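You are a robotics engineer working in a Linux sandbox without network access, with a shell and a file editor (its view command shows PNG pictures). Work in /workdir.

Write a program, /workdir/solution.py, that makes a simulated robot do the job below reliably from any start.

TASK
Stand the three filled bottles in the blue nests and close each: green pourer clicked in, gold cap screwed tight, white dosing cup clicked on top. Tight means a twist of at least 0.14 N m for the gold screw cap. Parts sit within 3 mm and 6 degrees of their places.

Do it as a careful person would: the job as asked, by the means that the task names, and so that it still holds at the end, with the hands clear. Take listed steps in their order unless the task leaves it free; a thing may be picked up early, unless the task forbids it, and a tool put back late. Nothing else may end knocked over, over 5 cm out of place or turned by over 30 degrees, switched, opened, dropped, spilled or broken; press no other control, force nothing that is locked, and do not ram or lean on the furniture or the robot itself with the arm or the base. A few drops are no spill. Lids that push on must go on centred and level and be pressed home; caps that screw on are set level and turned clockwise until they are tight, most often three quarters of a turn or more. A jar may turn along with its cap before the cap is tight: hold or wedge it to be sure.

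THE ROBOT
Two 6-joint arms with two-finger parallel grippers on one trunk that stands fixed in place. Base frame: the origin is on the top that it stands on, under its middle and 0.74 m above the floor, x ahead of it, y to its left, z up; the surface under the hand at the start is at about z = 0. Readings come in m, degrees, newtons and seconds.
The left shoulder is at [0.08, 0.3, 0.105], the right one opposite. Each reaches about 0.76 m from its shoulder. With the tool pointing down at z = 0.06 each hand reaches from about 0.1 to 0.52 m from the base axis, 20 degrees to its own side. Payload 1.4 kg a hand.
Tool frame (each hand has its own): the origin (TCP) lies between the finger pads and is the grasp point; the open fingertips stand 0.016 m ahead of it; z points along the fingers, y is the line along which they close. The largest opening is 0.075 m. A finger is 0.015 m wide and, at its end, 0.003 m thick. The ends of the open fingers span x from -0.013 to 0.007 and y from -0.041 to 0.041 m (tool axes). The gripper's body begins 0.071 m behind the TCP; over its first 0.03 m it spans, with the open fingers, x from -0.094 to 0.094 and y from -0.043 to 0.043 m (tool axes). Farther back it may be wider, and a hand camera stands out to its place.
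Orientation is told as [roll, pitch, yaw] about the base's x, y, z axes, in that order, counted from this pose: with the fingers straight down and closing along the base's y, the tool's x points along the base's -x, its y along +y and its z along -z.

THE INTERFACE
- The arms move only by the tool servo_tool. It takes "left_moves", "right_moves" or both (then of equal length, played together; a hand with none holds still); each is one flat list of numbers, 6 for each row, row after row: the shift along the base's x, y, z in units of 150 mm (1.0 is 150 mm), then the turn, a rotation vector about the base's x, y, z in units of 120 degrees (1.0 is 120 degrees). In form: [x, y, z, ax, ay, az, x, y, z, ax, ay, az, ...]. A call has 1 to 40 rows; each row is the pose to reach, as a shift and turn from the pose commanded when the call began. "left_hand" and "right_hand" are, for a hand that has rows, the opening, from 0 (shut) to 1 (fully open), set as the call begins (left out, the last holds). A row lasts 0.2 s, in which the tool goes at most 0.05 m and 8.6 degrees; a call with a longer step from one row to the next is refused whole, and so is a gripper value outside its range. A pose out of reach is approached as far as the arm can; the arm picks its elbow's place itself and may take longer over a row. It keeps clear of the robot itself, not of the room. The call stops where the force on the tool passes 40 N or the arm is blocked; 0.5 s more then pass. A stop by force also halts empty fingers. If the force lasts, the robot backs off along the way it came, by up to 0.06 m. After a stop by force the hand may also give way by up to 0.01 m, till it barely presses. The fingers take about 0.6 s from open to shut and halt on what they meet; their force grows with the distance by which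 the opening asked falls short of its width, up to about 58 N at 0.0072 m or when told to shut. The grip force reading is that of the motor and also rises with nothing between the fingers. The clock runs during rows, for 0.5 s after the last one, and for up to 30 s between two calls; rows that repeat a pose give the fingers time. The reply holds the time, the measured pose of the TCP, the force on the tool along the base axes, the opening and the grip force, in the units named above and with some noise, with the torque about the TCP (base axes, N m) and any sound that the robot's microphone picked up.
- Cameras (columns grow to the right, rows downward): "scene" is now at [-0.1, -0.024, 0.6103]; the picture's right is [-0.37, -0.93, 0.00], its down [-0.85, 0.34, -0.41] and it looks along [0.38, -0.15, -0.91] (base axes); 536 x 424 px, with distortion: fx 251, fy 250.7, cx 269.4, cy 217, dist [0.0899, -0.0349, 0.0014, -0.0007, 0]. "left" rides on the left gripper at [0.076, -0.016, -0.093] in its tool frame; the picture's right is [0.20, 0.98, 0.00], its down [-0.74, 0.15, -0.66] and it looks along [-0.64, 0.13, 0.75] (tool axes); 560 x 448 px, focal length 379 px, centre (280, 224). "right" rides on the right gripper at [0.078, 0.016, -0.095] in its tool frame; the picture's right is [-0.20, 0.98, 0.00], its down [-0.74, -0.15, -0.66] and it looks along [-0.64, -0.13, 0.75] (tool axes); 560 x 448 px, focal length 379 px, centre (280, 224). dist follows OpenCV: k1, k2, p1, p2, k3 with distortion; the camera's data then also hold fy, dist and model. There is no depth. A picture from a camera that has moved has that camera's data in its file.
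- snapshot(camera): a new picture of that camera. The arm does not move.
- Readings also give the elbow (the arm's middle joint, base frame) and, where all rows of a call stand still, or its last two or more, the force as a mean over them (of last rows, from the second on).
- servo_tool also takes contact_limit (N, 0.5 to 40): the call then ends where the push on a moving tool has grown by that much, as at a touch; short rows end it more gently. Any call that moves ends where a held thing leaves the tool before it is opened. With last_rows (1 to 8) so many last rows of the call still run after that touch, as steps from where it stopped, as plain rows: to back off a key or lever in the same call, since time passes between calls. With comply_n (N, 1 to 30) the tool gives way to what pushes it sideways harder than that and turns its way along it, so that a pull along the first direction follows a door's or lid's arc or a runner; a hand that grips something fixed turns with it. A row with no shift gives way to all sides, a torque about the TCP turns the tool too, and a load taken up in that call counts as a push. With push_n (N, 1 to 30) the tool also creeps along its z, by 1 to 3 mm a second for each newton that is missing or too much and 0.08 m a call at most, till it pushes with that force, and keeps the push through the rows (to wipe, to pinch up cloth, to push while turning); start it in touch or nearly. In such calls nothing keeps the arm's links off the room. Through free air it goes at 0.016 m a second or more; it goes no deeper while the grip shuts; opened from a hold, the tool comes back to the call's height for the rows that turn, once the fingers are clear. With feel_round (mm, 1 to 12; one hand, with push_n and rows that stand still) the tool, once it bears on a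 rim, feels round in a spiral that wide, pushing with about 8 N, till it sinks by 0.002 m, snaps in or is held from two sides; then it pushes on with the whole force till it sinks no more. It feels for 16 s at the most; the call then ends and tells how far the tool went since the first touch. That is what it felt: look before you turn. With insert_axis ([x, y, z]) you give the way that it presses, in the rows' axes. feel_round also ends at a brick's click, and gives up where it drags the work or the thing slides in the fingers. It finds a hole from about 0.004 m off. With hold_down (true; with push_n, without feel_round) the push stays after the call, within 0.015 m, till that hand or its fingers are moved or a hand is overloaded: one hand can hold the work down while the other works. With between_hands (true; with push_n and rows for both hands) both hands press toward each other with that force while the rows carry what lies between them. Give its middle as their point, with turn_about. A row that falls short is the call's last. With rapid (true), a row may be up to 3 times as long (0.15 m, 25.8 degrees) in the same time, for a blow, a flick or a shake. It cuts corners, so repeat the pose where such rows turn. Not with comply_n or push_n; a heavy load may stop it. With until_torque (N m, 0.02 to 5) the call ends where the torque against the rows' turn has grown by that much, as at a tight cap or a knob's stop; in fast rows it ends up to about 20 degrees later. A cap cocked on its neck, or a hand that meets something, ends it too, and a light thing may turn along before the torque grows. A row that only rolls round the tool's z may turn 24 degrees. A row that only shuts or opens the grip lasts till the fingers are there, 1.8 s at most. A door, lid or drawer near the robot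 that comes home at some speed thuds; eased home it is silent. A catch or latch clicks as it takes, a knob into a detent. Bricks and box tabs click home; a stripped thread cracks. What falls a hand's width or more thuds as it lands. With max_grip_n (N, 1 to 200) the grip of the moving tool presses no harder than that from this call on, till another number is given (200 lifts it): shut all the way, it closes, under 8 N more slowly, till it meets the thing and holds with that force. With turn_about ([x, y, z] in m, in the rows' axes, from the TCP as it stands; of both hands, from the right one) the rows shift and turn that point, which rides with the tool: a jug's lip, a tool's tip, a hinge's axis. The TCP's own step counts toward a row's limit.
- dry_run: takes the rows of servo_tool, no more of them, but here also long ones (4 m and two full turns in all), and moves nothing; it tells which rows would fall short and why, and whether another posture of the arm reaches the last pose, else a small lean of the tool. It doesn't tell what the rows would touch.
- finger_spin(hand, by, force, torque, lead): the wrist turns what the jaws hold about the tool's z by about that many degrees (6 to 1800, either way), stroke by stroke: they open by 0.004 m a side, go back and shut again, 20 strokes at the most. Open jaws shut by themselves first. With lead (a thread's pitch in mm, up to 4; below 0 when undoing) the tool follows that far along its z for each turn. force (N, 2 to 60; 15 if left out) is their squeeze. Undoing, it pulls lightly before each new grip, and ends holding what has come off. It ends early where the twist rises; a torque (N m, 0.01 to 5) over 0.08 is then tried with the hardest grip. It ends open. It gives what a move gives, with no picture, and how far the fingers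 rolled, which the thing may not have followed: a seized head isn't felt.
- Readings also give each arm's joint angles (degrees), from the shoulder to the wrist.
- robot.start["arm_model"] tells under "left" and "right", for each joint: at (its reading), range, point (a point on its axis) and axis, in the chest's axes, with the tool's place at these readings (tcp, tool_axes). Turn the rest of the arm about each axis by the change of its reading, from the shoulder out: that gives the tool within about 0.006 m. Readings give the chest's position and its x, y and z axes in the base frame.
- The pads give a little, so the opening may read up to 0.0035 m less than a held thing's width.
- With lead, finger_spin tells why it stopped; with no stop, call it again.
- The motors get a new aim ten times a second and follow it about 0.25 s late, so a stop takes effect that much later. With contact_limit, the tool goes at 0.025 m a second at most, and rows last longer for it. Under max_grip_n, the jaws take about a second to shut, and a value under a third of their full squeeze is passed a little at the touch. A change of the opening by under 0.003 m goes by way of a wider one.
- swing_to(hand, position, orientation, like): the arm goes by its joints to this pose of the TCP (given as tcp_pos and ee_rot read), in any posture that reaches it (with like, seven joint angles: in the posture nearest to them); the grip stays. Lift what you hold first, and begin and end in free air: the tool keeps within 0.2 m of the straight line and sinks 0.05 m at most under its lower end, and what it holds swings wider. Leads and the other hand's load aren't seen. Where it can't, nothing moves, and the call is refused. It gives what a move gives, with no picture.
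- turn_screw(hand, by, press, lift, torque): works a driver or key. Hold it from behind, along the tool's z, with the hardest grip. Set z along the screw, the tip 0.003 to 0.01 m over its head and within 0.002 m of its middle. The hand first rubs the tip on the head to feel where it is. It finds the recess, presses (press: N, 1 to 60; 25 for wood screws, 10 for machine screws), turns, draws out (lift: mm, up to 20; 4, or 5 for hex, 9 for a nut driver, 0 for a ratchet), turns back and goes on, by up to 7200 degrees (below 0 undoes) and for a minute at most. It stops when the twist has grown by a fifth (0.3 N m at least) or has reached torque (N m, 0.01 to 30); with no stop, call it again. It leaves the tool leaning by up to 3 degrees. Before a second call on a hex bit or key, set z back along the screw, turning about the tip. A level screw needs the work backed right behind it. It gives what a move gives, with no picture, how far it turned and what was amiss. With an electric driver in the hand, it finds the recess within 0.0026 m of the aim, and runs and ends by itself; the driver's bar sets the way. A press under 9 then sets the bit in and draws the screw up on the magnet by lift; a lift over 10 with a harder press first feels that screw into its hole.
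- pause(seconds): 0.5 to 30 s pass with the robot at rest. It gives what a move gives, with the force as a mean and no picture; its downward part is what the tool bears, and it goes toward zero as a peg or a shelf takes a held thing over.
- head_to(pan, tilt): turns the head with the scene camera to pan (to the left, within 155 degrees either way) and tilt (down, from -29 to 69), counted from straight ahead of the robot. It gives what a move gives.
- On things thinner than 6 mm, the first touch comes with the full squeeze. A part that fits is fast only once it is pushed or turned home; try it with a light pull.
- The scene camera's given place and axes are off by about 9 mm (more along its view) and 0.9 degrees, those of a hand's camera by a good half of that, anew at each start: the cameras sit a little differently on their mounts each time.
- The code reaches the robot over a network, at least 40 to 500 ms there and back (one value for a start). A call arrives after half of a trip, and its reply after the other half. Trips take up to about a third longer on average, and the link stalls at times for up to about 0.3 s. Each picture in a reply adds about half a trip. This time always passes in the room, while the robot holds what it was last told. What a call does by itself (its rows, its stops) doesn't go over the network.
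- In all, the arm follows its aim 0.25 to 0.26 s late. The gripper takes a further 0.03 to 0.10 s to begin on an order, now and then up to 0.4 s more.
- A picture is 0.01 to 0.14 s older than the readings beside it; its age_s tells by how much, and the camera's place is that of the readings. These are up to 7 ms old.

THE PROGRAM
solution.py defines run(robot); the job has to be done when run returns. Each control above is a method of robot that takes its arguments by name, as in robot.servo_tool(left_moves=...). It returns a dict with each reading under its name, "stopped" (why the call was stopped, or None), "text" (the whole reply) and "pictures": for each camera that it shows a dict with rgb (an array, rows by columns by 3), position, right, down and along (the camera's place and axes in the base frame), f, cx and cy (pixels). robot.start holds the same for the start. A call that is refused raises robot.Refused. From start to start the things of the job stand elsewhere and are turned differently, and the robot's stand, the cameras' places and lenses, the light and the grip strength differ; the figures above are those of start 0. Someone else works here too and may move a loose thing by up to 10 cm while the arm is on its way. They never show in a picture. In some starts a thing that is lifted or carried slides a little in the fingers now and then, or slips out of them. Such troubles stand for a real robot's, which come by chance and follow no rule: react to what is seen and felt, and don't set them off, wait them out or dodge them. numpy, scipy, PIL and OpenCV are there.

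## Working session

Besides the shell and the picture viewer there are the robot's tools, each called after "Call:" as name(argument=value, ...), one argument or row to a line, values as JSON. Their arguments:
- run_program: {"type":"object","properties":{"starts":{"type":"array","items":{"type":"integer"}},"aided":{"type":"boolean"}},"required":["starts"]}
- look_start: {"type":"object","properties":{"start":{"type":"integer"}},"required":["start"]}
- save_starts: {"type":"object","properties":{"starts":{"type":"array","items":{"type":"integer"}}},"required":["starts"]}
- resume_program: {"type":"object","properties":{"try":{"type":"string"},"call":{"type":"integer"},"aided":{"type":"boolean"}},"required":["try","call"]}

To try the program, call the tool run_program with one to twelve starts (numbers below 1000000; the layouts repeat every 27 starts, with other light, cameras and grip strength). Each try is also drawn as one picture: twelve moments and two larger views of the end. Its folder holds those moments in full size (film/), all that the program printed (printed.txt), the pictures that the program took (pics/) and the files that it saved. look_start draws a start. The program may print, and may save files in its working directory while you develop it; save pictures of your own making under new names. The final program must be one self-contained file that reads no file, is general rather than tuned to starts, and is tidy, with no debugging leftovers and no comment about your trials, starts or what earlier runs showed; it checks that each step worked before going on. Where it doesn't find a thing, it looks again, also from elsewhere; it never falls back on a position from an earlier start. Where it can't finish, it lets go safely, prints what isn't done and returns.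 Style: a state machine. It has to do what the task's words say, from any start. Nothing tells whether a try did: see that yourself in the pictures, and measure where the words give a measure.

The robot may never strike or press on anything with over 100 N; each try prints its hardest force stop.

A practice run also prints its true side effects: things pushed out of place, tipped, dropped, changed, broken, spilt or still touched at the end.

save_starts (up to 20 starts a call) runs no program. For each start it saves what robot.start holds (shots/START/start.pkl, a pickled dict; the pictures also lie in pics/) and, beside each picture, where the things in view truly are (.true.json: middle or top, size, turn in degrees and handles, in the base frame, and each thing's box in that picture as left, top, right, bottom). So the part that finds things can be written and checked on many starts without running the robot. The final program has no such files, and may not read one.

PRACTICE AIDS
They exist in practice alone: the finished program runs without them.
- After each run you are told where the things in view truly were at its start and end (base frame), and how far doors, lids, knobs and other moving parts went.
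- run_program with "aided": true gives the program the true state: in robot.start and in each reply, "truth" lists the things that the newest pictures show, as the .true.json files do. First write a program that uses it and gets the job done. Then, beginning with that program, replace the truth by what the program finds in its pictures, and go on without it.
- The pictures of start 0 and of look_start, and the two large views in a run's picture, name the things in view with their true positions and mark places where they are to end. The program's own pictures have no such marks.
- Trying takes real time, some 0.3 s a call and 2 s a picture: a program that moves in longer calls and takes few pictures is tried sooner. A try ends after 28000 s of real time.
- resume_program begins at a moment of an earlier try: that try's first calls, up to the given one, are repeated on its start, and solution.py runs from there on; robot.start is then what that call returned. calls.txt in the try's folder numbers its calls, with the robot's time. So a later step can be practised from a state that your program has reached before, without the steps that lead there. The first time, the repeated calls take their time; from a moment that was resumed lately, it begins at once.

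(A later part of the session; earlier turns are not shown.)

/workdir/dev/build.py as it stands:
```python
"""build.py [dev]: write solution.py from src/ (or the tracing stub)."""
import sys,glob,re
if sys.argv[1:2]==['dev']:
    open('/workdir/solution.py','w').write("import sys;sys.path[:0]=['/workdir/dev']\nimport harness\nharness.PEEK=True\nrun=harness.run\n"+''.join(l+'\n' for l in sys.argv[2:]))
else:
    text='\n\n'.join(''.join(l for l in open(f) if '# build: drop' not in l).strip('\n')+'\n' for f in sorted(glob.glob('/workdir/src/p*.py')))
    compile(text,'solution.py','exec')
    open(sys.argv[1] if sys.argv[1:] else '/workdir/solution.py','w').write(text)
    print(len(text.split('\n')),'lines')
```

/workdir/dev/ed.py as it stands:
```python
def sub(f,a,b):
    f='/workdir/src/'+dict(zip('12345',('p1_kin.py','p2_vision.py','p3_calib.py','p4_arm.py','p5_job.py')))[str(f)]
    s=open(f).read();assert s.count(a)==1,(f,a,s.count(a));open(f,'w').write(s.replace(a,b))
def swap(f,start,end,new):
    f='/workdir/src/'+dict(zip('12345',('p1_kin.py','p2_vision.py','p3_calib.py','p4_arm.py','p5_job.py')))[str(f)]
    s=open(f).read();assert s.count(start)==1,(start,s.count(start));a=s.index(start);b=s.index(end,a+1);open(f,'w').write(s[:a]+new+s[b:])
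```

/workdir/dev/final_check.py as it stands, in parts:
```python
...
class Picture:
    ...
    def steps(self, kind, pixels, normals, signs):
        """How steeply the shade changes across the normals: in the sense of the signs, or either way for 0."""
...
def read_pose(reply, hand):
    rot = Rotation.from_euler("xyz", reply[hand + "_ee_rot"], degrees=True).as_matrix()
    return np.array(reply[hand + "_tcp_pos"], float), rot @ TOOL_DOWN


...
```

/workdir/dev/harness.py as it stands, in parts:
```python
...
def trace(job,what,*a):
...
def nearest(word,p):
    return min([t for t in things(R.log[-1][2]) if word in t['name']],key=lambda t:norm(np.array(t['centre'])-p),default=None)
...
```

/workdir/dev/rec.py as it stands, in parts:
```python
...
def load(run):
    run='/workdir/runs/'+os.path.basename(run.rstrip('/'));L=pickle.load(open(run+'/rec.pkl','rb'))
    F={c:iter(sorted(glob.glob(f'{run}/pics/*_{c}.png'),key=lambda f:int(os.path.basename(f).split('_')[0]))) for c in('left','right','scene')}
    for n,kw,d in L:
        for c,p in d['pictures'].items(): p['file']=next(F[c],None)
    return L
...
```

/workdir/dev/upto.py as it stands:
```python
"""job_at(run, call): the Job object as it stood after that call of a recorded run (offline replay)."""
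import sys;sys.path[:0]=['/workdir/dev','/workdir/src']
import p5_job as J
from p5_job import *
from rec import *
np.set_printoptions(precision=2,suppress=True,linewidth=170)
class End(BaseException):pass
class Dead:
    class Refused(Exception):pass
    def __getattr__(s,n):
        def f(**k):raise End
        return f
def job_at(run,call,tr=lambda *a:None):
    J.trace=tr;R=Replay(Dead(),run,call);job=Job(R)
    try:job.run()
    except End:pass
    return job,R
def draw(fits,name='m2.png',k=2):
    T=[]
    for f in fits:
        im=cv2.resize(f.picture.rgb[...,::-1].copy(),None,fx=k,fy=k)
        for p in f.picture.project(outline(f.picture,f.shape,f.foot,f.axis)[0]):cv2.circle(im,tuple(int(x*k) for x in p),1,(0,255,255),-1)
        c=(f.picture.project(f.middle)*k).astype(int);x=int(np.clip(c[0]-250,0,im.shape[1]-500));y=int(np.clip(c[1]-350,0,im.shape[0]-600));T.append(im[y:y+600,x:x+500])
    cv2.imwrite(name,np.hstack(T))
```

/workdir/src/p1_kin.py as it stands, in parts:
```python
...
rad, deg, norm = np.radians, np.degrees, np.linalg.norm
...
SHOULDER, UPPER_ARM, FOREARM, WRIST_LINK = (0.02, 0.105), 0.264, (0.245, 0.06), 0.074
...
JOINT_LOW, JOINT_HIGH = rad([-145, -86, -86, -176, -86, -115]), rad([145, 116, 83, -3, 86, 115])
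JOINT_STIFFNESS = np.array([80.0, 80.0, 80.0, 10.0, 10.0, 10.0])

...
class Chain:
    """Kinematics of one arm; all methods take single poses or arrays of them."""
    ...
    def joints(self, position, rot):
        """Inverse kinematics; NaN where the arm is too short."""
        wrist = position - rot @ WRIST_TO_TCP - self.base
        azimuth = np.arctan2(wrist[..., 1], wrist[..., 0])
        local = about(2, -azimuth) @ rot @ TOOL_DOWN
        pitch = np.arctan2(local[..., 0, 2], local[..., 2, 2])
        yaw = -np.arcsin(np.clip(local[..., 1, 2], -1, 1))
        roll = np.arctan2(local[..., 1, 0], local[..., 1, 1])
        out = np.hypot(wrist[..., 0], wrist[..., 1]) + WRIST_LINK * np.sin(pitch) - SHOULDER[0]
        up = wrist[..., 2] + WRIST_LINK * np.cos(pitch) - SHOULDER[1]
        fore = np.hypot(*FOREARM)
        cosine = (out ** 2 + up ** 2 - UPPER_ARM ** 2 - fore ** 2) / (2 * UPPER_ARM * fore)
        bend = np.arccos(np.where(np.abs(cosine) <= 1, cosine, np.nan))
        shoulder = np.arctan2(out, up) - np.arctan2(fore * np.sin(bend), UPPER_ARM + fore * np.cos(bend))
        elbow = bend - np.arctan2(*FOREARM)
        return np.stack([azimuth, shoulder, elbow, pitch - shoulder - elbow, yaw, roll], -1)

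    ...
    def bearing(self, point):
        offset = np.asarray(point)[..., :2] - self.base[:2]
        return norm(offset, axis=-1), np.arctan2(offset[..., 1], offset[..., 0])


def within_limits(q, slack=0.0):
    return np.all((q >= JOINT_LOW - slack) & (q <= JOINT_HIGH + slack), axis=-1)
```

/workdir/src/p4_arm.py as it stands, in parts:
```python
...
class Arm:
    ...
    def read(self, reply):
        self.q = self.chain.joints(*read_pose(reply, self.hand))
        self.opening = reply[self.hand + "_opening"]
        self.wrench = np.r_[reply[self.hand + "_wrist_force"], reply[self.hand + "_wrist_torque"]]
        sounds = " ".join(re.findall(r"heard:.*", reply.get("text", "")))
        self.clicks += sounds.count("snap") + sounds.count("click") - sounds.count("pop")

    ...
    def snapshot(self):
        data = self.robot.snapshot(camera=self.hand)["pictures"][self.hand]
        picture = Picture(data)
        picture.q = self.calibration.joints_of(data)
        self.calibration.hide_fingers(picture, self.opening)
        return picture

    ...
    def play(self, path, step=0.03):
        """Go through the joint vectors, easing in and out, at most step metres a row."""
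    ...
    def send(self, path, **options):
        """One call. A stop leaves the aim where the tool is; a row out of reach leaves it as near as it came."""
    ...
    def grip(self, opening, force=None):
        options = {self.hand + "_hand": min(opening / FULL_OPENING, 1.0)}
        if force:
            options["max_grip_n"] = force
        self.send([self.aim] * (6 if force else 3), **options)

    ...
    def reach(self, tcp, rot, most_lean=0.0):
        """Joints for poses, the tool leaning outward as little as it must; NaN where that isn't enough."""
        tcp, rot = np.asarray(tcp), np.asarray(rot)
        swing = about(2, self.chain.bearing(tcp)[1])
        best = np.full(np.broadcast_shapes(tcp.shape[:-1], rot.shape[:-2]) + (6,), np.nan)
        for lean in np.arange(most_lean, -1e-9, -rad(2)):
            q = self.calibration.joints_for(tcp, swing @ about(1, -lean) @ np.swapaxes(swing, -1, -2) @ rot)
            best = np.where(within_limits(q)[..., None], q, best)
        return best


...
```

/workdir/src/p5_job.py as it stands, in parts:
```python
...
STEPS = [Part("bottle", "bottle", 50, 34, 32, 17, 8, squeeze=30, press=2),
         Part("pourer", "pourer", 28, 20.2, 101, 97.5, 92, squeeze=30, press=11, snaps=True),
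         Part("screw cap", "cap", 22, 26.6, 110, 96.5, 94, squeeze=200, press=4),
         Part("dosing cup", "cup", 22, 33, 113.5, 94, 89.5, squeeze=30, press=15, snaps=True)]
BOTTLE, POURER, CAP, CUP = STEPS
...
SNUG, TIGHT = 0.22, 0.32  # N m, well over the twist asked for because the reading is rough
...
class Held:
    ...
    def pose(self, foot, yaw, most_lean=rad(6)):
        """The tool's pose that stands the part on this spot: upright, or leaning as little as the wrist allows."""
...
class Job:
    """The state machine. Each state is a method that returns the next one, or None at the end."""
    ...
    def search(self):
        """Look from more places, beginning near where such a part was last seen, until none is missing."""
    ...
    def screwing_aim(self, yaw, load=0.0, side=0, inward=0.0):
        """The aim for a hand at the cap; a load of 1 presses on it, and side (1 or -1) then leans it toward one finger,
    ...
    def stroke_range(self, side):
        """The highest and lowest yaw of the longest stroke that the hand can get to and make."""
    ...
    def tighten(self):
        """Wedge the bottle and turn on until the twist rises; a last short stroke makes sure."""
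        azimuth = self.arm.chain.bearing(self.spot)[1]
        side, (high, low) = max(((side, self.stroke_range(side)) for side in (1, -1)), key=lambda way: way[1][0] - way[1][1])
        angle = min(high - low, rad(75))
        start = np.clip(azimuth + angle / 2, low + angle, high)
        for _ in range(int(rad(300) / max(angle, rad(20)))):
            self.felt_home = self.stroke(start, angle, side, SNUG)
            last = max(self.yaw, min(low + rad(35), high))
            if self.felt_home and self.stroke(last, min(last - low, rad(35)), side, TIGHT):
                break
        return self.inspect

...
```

```bash
cd /workdir; cat > dev/stops2.py <<'E'
import glob,re,sys,numpy as np
R=[]
for d in sorted(sum((glob.glob(f'/workdir/runs/{a}*') for a in sys.argv[1:]),[])):
    try:L=[l for l in open(d+'/trace.txt').read().split('\n') if re.search('turned|halt|pick screw',l)]
    except OSError:continue
    for i,l in enumerate(L):
        if '== pick screw' in l:rel=None;tot=0;n=0;T={}
        m=re.search(r'T rel (\d+)',l)
        if m:
            r=int(m[1])
            if rel is not None:tot+=(r-rel+45)%360-45
            rel=r;T[i]=tot
        if 'side 9' in l and 'halt' in L[i-2]:
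            n+=1
            if n==2 and i-3 in T:
                a=L[i-3];v=lambda k,s:np.array(re.search(k+r' ?\[(.*?)\]',s)[1].split(),float)
                R.append((v('off',a)[0],d.split('/')[-1][9:],re.search(r'side (\S+)',a)[1],T[i-3],tot,re.search(r'row (\d+)',L[i-2])[1],v('off',a),v('F',a),re.search(r'Tz (\S+)',a)[1],v('off',L[i-4])[:2]))
R.sort(key=lambda r:r[0])
for r in R[:16]+R[-8:]:print(*r[1:])
print(np.percentile([r[0] for r in R],[5,25,50,75,95]),len(R))
E
python dev/stops2.py 032 036 038
```

```text
134 1 534 540 8 [  -8.3   11.6 -110.8] [  0.1 -12.1 -20.6] 0.05 [-3.6  0.3]
80 1 535 539 9 [  -8.    12.6 -111.7] [  0.9 -15.1 -21.6] 0.00 [-5.1  1.7]
80 1 534 540 10 [  -8.    12.9 -110. ] [  1.1 -16.2 -19.9] 0.10 [-5.4  2.9]
53 1 533 541 10 [  -7.4   12.6 -111.6] [  2.4 -14.3 -22. ] 0.15 [-4.   2.9]
134 1 540 540 5 [  -7.4   12.2 -110.7] [  2.1 -16.5 -21.4] 0.17 [-4.3  1.5]
58 1 532 539 10 [  -7.3   12.9 -111.5] [  0.6 -13.8 -20.3] 0.07 [-3.7  1.9]
133 1 540 539 19 [  -7.3   10.4 -110.3] [  1.8 -16.6 -21.4] 0.10 [-3.4  0.5]
114 1 533 540 11 [  -7.1   13.4 -110.4] [  1.9 -16.3 -21.6] 0.01 [-4.4  3.6]
53 1 529 541 23 [  -6.9   12.  -109.6] [  1.2 -14.6 -18.6] 0.17 [-2.2  1.8]
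134 1 533 540 10 [  -6.9   14.2 -108.9] [ -0.2 -17.  -20.2] 0.08 [-4.5  4.2]
113 1 535 540 9 [  -6.8   12.3 -110.1] [  1.  -15.9 -24.4] -0.02 [-3.2  2.7]
58 1 527 540 14 [  -6.7   13.1 -110.1] [  1.1 -16.8 -19.3] -0.01 [-3.5  2.7]
80 1 533 540 10 [  -6.7   12.9 -109.8] [  2.  -15.9 -21. ] 0.17 [-4.   3.5]
124 1 534 539 9 [  -6.6   11.6 -108.9] [  1.5 -13.9 -19.6] 0.05 [-4.8  1.8]
112 1 538 541 12 [  -6.5   10.7 -110. ] [  0.7 -17.3 -19. ] -0.01 [-3.8  1.2]
112 1 530 540 11 [  -6.4   12.1 -112.2] [  0.2 -13.3 -22.2] 0.08 [-3.4  1. ]
108 1 533 541 11 [  -1.4   15.  -111.9] [  2.5 -15.3 -20.1] 0.03 [-1.8  3.2]
110 1 528 539 12 [  -1.2   15.7 -110.1] [  2.5 -16.  -22.4] 0.08 [-1.1  3.8]
126 1 536 540 11 [  -1.2   12.6 -111.9] [  1.2 -13.6 -18.9] 0.02 [-2.1  1.1]
113 1 540 540 14 [  -1.1   12.  -113. ] [  1.8 -14.5 -20.1] 0.13 [-1.6  0.4]
59 1 529 540 15 [  -0.7   15.2 -111.9] [  1.5 -17.  -23.4] -0.06 [-2.3  5. ]
52 1 535 541 8 [  -0.5   15.4 -112.2] [  1.5 -15.7 -23.3] 0.10 [-1.4  3.9]
119 1 533 540 10 [  -0.5   13.  -110.4] [  3.  -16.3 -18.5] 0.14 [-2.2  2.7]
122 1 539 540 5 [ 1.000e-01  1.650e+01 -1.106e+02] [  2.5 -16.5 -20.7] 0.01 [-0.8  4. ]
[-7.3  -5.5  -3.95 -2.8  -1.2 ] 108
```

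```bash
cd /workdir; cat > dev/ramp.py <<'E'
"""Practice: twist reading against the true angle of the cap, in small steps."""
import harness,p5_job as J
from p5_job import *
from rec import things
def say(*a):print('##',*a,file=harness.LOG,flush=True)
def truth(job):
    harness.R.snapshot(camera=job.arm.hand);tcp=job.arm.pose[0];g,b=(harness.nearest(w,tcp) for w in('gold','amber'));return (b['yaw']-g['yaw'])%360,b['yaw']
screw0=Job.screw;S={}
def screw(self):
    S['rel'],_=truth(self);S['tot']=0;return screw0(self)
def total(self):
    r,b=truth(self);S['tot']+=(r-S['rel']+45)%360-45;S['rel']=r;return S['tot'],b
stroke0=Job.stroke
def stroke(self,*a):
    r=stroke0(self,*a);total(self);return r
def tighten(self):
    arm=self.arm;azimuth=arm.chain.bearing(self.spot)[1]
    side,(high,low)=max(((side,self.stroke_range(side)) for side in (1,-1)),key=lambda way:way[1][0]-way[1][1])
    angle=min(high-low,rad(75));start=np.clip(azimuth+angle/2,low+angle,high)
    while total(self)[0]<494:self.stroke(start,min(angle,rad(500-S['tot'])),side)
    arm.play([self.screwing_aim(y) for y in np.linspace(self.yaw,start,30)]);arm.grip(0,200);arm.play([self.screwing_aim(start,1,side)],.012)
    o=[(S['tot'],0,arm.wrench[5])];stuck=0
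    for y in start-rad(np.arange(3,deg(angle),3)):
        arm.send([self.screwing_aim(y+rad(1.5),1,side)]+[self.screwing_aim(y,1,side)]*3);t,b=total(self);o.append((t,b,arm.wrench[5]))
        stuck+=t>=539
        if stuck>2:break
    self.yaw=y;say(' '.join(f'{t:.0f}:{z:.2f}' for t,b,z in o),'bottle',[b for t,b,z in o[1::3]])
    arm.play([self.screwing_aim(self.yaw)],.012);arm.grip(CAP.width+.016);self.felt_home=True
    return self.inspect
Job.screw,Job.stroke,Job.tighten=screw,stroke,tighten
del STEPS[3]
run=harness.run
E
cat > solution.py <<'E'
import sys;sys.path[:0]=['/workdir/dev']
from ramp import run
E
```

```text
(no output)
```

Call:
run_program(
  starts=[130,123],
  aided=true,
)

```text
start 130: the program ran to its end; ended at 203 s after 136 calls; force stops 0; side effects: none; picture: runs/039_start130/film.png
truly, at the start (base frame, m): filled amber bottle middle [0.277, 0.053, 0.047], turned -94.0 degrees; filled amber bottle middle [0.282, 0.15, 0.047], turned -92.0 degrees; green pourer middle [0.075, -0.445, 0.013], turned -170.0 degrees; gold screw cap middle [0.14, -0.434, 0.016], turned -170.0 degrees; white dosing cup middle [0.205, -0.422, 0.017], turned -170.0 degrees; green pourer middle [0.087, -0.51, 0.013], turned -170.0 degrees; gold screw cap middle [0.152, -0.499, 0.016], turned -170.0 degrees; white dosing cup middle [0.216, -0.487, 0.017], turned -170.0 degrees; green pourer middle [0.098, -0.575, 0.013], turned -170.0 degrees; gold screw cap middle [0.163, -0.564, 0.016], turned -170.0 degrees; white dosing cup middle [0.228, -0.552, 0.017], turned -170.0 degrees; grey closure tray middle [0.152, -0.499, 0.006], turned -80.0 degrees
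truly, at the end (base frame, m): filled amber bottle middle [0.195, -0.201, 0.055], turned -131.0 degrees; filled amber bottle middle [0.292, 0.146, 0.047], turned -91.0 degrees; filled amber bottle middle [0.195, -0.299, 0.055], turned -134.0 degrees; green pourer middle [0.075, -0.445, 0.013], turned -170.0 degrees; gold screw cap middle [0.14, -0.434, 0.016], turned -170.0 degrees; white dosing cup middle [0.205, -0.422, 0.017], turned -170.0 degrees; green pourer middle [0.087, -0.51, 0.013], turned -170.0 degrees; gold screw cap middle [0.152, -0.499, 0.016], turned -170.0 degrees; white dosing cup middle [0.216, -0.487, 0.017], turned -170.0 degrees; green pourer middle [0.098, -0.575, 0.013], turned -170.0 degrees; gold screw cap middle [0.163, -0.564, 0.016], turned -170.0 degrees; white dosing cup middle [0.228, -0.552, 0.017], turned -170.0 degrees; leaflet middle [0.46, -0.21, 0.133], turned -84.0 degrees; blue keeper plate middle [0.275, 0.93, 0.02], turned -86.0 degrees
search: arange: cannot compute length
recover: a pose is out of reach
recover: a pose is out of reach
recover: a pose is out of reach
recover: a pose is out of reach
recover: a pose is out of reach
recover: a pose is out of reach
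recover: a pose is out of reach
recover: a pose is out of reach
recover: a pose is out of reach
recover: a pose is out of reach
recover: a pose is out of reach
recover: a pose is out of reach
recover: a pose is out of reach
recover: a pose is out of reach
recover: a pose is out of reach
recover: a pose is out of reach
recover: a pose is out of reach
recover: a pose is out of reach
recover: a pose is out of reach
recover: a pose is out of reach
recover: a pose is out of reach
recover: a pose is out of reach
recover: a pose is out of reach
recover: a pose is out of reach
abandon: a pose is out of reach
Not done: nest 1 lacks its bottle, pourer, screw cap; nest 2 lacks its pourer, screw cap; nest 3 lacks its pourer, screw cap

start 123: the program ran to its end; ended at 1263 s after 871 calls; force stops 0; side effects: none; picture: runs/039_start123/film.png
truly, at the start (base frame, m): filled amber bottle middle [0.162, -0.018, 0.047], turned -84.0 degrees; filled amber bottle middle [0.047, 0.116, 0.047], turned -105.0 degrees; filled amber bottle middle [-0.055, -0.099, 0.047], turned -59.0 degrees; green pourer middle [0.119, -0.526, 0.013], turned 171.0 degrees; gold screw cap middle [0.184, -0.535, 0.016], turned 171.0 degrees; white dosing cup middle [0.249, -0.545, 0.017], turned 171.0 degrees; green pourer middle [0.109, -0.591, 0.013], turned 171.0 degrees; gold screw cap middle [0.174, -0.601, 0.016], turned 171.0 degrees; white dosing cup middle [0.239, -0.611, 0.017], turned 171.0 degrees; green pourer middle [0.099, -0.656, 0.013], turned 171.0 degrees; gold screw cap middle [0.164, -0.666, 0.016], turned 171.0 degrees; white dosing cup middle [0.23, -0.676, 0.017], turned 171.0 degrees; grey closure tray middle [0.174, -0.601, 0.006], turned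 -99.0 degrees
truly, at the end (base frame, m): filled amber bottle middle [0.144, -0.35, 0.055], turned 131.0 degrees; filled amber bottle middle [0.144, -0.25, 0.055], turned -96.0 degrees; filled amber bottle middle [0.145, -0.151, 0.055], turned -98.0 degrees; gold screw cap middle [0.144, -0.35, 0.101], turned -20.0 degrees; white dosing cup middle [0.249, -0.545, 0.017], turned 171.0 degrees; gold screw cap middle [0.144, -0.25, 0.101], turned 53.0 degrees; white dosing cup middle [0.239, -0.611, 0.017], turned 171.0 degrees; gold screw cap middle [0.145, -0.151, 0.101], turned 81.0 degrees; white dosing cup middle [0.23, -0.676, 0.017], turned 171.0 degrees; grey closure tray middle [0.174, -0.601, 0.006], turned -99.0 degrees; leaflet middle [0.412, -0.16, 0.133], turned -100.0 degrees
pick: a pose is out of reach
All three bottles stand closed in their nests.
```

```bash
cd /workdir; grep -h "^##\|^!!" runs/039*/trace.txt
```

```text
!! pick: a pose is out of reach
## 501:0.01 502:0.07 505:0.07 508:0.08 512:0.00 514:0.02 516:0.09 519:0.06 522:0.11 524:0.12 526:0.10 526:0.11 526:0.10 527:0.18 530:0.19 533:0.32 534:0.22 537:0.27 540:0.24 541:0.32 541:0.38 bottle [144.0, 144.0, 143.0, 141.0, 134.0, 133.0, 133.0]
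## 496:-0.03 497:0.01 500:0.09 503:0.02 506:0.08 509:0.04 512:0.07 515:0.10 517:0.10 520:0.11 523:0.16 525:0.18 528:0.17 531:0.26 533:0.22 536:0.24 539:0.29 540:0.31 540:0.42 bottle [-90.0, -90.0, -90.0, -90.0, -91.0, -91.0]
## 502:0.06 505:0.10 508:0.06 511:0.09 514:0.11 517:0.11 519:0.12 522:0.16 525:0.17 527:0.19 530:0.24 532:0.26 535:0.29 538:0.28 541:0.26 541:0.48 541:0.53 bottle [-90.0, -90.0, -90.0, -91.0, -91.0, -93.0]
!! All three bottles stand closed in their nests.
!! search: arange: cannot compute length
!! recover: a pose is out of reach
!! recover: a pose is out of reach
!! recover: a pose is out of reach
!! recover: a pose is out of reach
!! recover: a pose is out of reach
!! recover: a pose is out of reach
!! recover: a pose is out of reach
!! recover: a pose is out of reach
!! recover: a pose is out of reach
!! recover: a pose is out of reach
!! recover: a pose is out of reach
!! recover: a pose is out of reach
!! recover: a pose is out of reach
!! recover: a pose is out of reach
!! recover: a pose is out of reach
!! recover: a pose is out of reach
!! recover: a pose is out of reach
!! recover: a pose is out of reach
!! recover: a pose is out of reach
!! recover: a pose is out of reach
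!! recover: a pose is out of reach
!! recover: a pose is out of reach
!! recover: a pose is out of reach
!! recover: a pose is out of reach
!! abandon: a pose is out of reach
!! Not done: nest 1 lacks its bottle, pourer, screw cap; nest 2 lacks its pourer, screw cap; nest 3 lacks its pourer, screw cap
```

```bash
cd /workdir; grep -v "recover\|target" runs/039_start130/trace.txt | tail -12 | cut -c1-200; python - <<'E'
import sys;sys.path[:0]=['/workdir/dev']
from rec import *
L=load('039_start130')
for i in range(len(L)-6,len(L)):
    n,kw,d=L[i];print(i,n,{k:(len(v)//6 if hasattr(v,'__len__') and k!='camera' else v) for k,v in kw.items()},d.get('right_tcp_pos'),d.get('right_ee_rot'),d.get('right_joint angles'));print('    ',[l for l in d.get('text','').split('\n') if not l.startswith(('left_','right_','chest','head','time'))][:3])
E
```

```text
 127   190   pressed 0.0 foot 6.9 off[-1.6 -0.6] F[2.  0.7 0.5] snaps 0
 128   192 == inspect bottle tcp[ 206.4 -200.2   55.8] bottle1 pourer3 cap3 cup3
 130   194   mounted m1.00 [ 0.1 -0.7  9.2] own [ 1.9 -0.4  6.3] T[amber [0.195, -0.201, 0.055] yaw-131 tilt0 z0.008]
 130   194 == choose bottle tcp[ 207.7 -199.5  127.8] bottle1 pourer3 cap3 cup3
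 130   194 == approach bottle tcp[ 207.7 -199.5  127.8] bottle1 pourer3 cap3 cup3
 136   202   faint (True, np.float64(0.9747899159663865))
 136   202 == choose bottle tcp[nan nan nan] bottle1 pourer3 cap3 cup3
 136   202 == search bottle tcp[nan nan nan] bottle1 pourer3 cap3 cup3
!! search: arange: cannot compute length
 136   202 == abandon bottle tcp[nan nan nan] bottle1 pourer3 cap3 cup3
!! abandon: a pose is out of reach
!! Not done: nest 1 lacks its bottle, pourer, screw cap; nest 2 lacks its pourer, screw cap; nest 3 lacks its pourer, screw cap
131 dry_run {'right_moves': 24} None None None
     ['every row is in reach']
132 servo_tool {'right_moves': 3, 'right_hand': np.float64(0.8)} [0.1995, -0.2016, 0.1275] [1.2, 1.5, 22.3] [31.5, -11.6, 0.0, 114.7, 78.1, 88.6, 9.2]
     ["right joints allow a turn about the tool's z of: [120.0, -140.0]"]
133 servo_tool {'right_moves': 10} [0.2713, -0.0181, 0.1478] [1.5, -2.9, 54.9] [52.7, 26.2, 0.0, 66.7, 84.3, 88.4, -2.2]
     ["right joints allow a turn about the tool's z of: [120.0, -120.0]"]
134 servo_tool {'right_moves': 6} [0.2598, 0.0831, 0.1462] [1.2, -10.8, 65.2] [62.1, 41.1, 0.0, 42.6, 85.6, 88.3, -3.0]
     ["right joints allow a turn about the tool's z of: [120.0, -120.0]"]
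135 servo_tool {'right_moves': 5} [0.2897, 0.1459, 0.1342] [0.7, -20.2, 65.4] [62.4, 57.2, 0.0, 16.3, 86.3, 88.3, -2.8]
     ["right joints allow a turn about the tool's z of: [120.0, -110.0]"]
136 snapshot {'camera': 'right'} None None None
     ['taken']
```

```bash
cd /workdir; grep -B5 -A7 "out of reach" runs/039_start123/trace.txt | grep -v target | cut -c1-170; python - <<'E'
import sys,glob,re;sys.path[:0]=['/workdir/dev']
from rec import *
import collections
for run in sorted(glob.glob('/workdir/runs/03[2689]*')):
    try:L=pickle.load(open(run+'/rec.pkl','rb'))
    except OSError:continue
    el=min(d[h+'_joint angles'][3] for n,kw,d in L for h in('left','right') if h+'_joint angles' in d)
    sh=[(i,re.search(r'out of reach.*',d['text'])[0][:230]) for i,(n,kw,d) in enumerate(L) if n=='servo_tool' and 'out of reach' in d.get('text','')]
    if el<40 or sh:print(run[-12:],el,len(sh),[i for i,s in sh][:12])
    if '123' in run:
        for s in sh[:3]:print('    ',s)
E
```

```text
 175   218   mounted m1.00 [ 0.   0.1 10.5] own [ 2.4 -0.2  6.6] T[amber [0.145, -0.25, 0.055] yaw-85 tilt0 z0.008]
 175   218 == choose bottle tcp[ 141.1 -246.6  127.7] bottle1 pourer3 cap3 cup3
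 175   218 == approach bottle tcp[ 141.1 -246.6  127.7] bottle1 pourer3 cap3 cup3
 182   229 == pick bottle tcp[-63.1 -94.  125.4] bottle1 pourer3 cap3 cup3
!! pick: a pose is out of reach
 183   231 == recover bottle tcp[-60.9 -90.2 114.2] bottle1 pourer3 cap3 cup3
 186   235 == choose bottle tcp[-61.3 -90.1 149.9] bottle1 pourer3 cap3 cup3
 186   235 == approach bottle tcp[-61.3 -90.1 149.9] bottle1 pourer3 cap3 cup3
 190   239 == pick bottle tcp[-62.3 -93.  129.2] bottle1 pourer3 cap3 cup3
 192   242   grasp m0.75 s1.00 moved [-2.1 -4.3  5. ] in tool [26.5  1.1 38.2] op 0.06 yaw -43 pitch -30 r 0.241
 196   248   gripped m0.79 s0.72 moved [ 1.1 -1.7  0.6] in tool [27.6 -2.1 43.5] op 0.0344 yaw -44 pitch -30 r 0.239
 197   252 == carry bottle tcp[-56.4 -93.9 144.4] bottle0 pourer3 cap3 cup3
/032_start52 42.4 2 [331, 485]
/032_start55 27.2 0 []
/032_start58 34.4 0 []
/032_start62 35.9 0 []
/032_start76 32.3 0 []
036_start109 28.3 0 []
036_start112 32.0 0 []
036_start116 34.9 0 []
036_start117 39.0 0 []
038_start123 46.5 1 [180]
     (180, "out of reach, approached as far as the arm can: row 5 (row 5: the arm would meet the robot's body; short by 0.004 m and 1.0 degrees)")
038_start125 34.7 0 []
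038_start130 31.7 0 []
039_start123 56.3 1 [183]
     (183, "out of reach, approached as far as the arm can: row 3 (row 3: the arm would meet the robot's body; short by 0.008 m and 0.0 degrees)")
039_start130 16.3 0 []
```

```bash
cd /workdir/dev; python - <<'E'
from ed import *
sub(1,'''        """Inverse kinematics; NaN where the arm is too short."""''','''        """Inverse kinematics; NaN where the arm is too short by more than a reading can be off."""''')
sub(1,"bend = np.arccos(np.where(np.abs(cosine) <= 1, cosine, np.nan))","bend = np.arccos(np.where(np.abs(cosine) < 1.01, np.clip(cosine, -1, 1), np.nan))")
sub(1,'''JOINT_STIFFNESS = ''','''STRETCHED_ELBOW = rad(-66)
JOINT_STIFFNESS = ''')
sub(4,"best = np.where(within_limits(q)[..., None], q, best)","best = np.where((within_limits(q) & (q[..., 2] > STRETCHED_ELBOW))[..., None], q, best)")
sub(5,'''"""Wedge the bottle and turn on until the twist rises; a last short stroke makes sure."""''','''"""Wedge the bottle and turn on until the twist rises; two short, harder strokes make sure."""''')
sub(5,'''            last = max(self.yaw, min(low + rad(35), high))
            if self.felt_home and self.stroke(last, min(last - low, rad(35)), side, TIGHT):
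''','''            starts = max(self.yaw, min(low + rad(35), high)), start
            if self.felt_home and all(self.stroke(yaw, min(yaw - low, rad(35)), side, TIGHT) for yaw in starts):
''')
E
cat > x130.py <<'E'
from upto import *
c=Chain('right');r=dict(right_tcp_pos=[0.2897, 0.1459, 0.1342],right_ee_rot=[0.7, -20.2, 65.4])
print(deg(c.joints(*read_pose(r,'right'))))
# worst excess of the cosine that reading noise gives at full stretch
import glob
w=0
for run in glob.glob('/workdir/runs/03[68]*'):
    for n,kw,d in pickle.load(open(run+'/rec.pkl','rb')):
        for h in('left','right'):
            if h+'_joint angles' in d and d[h+'_joint angles'][3]<50:
                q=Chain(h).joints(*read_pose(d,h));b=q[2]+np.arctan2(*FOREARM);t=rad(d[h+'_joint angles'][3]-90)+np.arctan2(*FOREARM);w=max(w,abs(np.cos(b)-np.cos(t)))
print(w)
E
python x130.py
```

```text
[ 62.42  58.49 -76.24  -2.39   1.73   2.8 ]
0.0033341588968875957
```

```bash
cd /workdir; python dev/build.py dev
```

```text
(no output)
```

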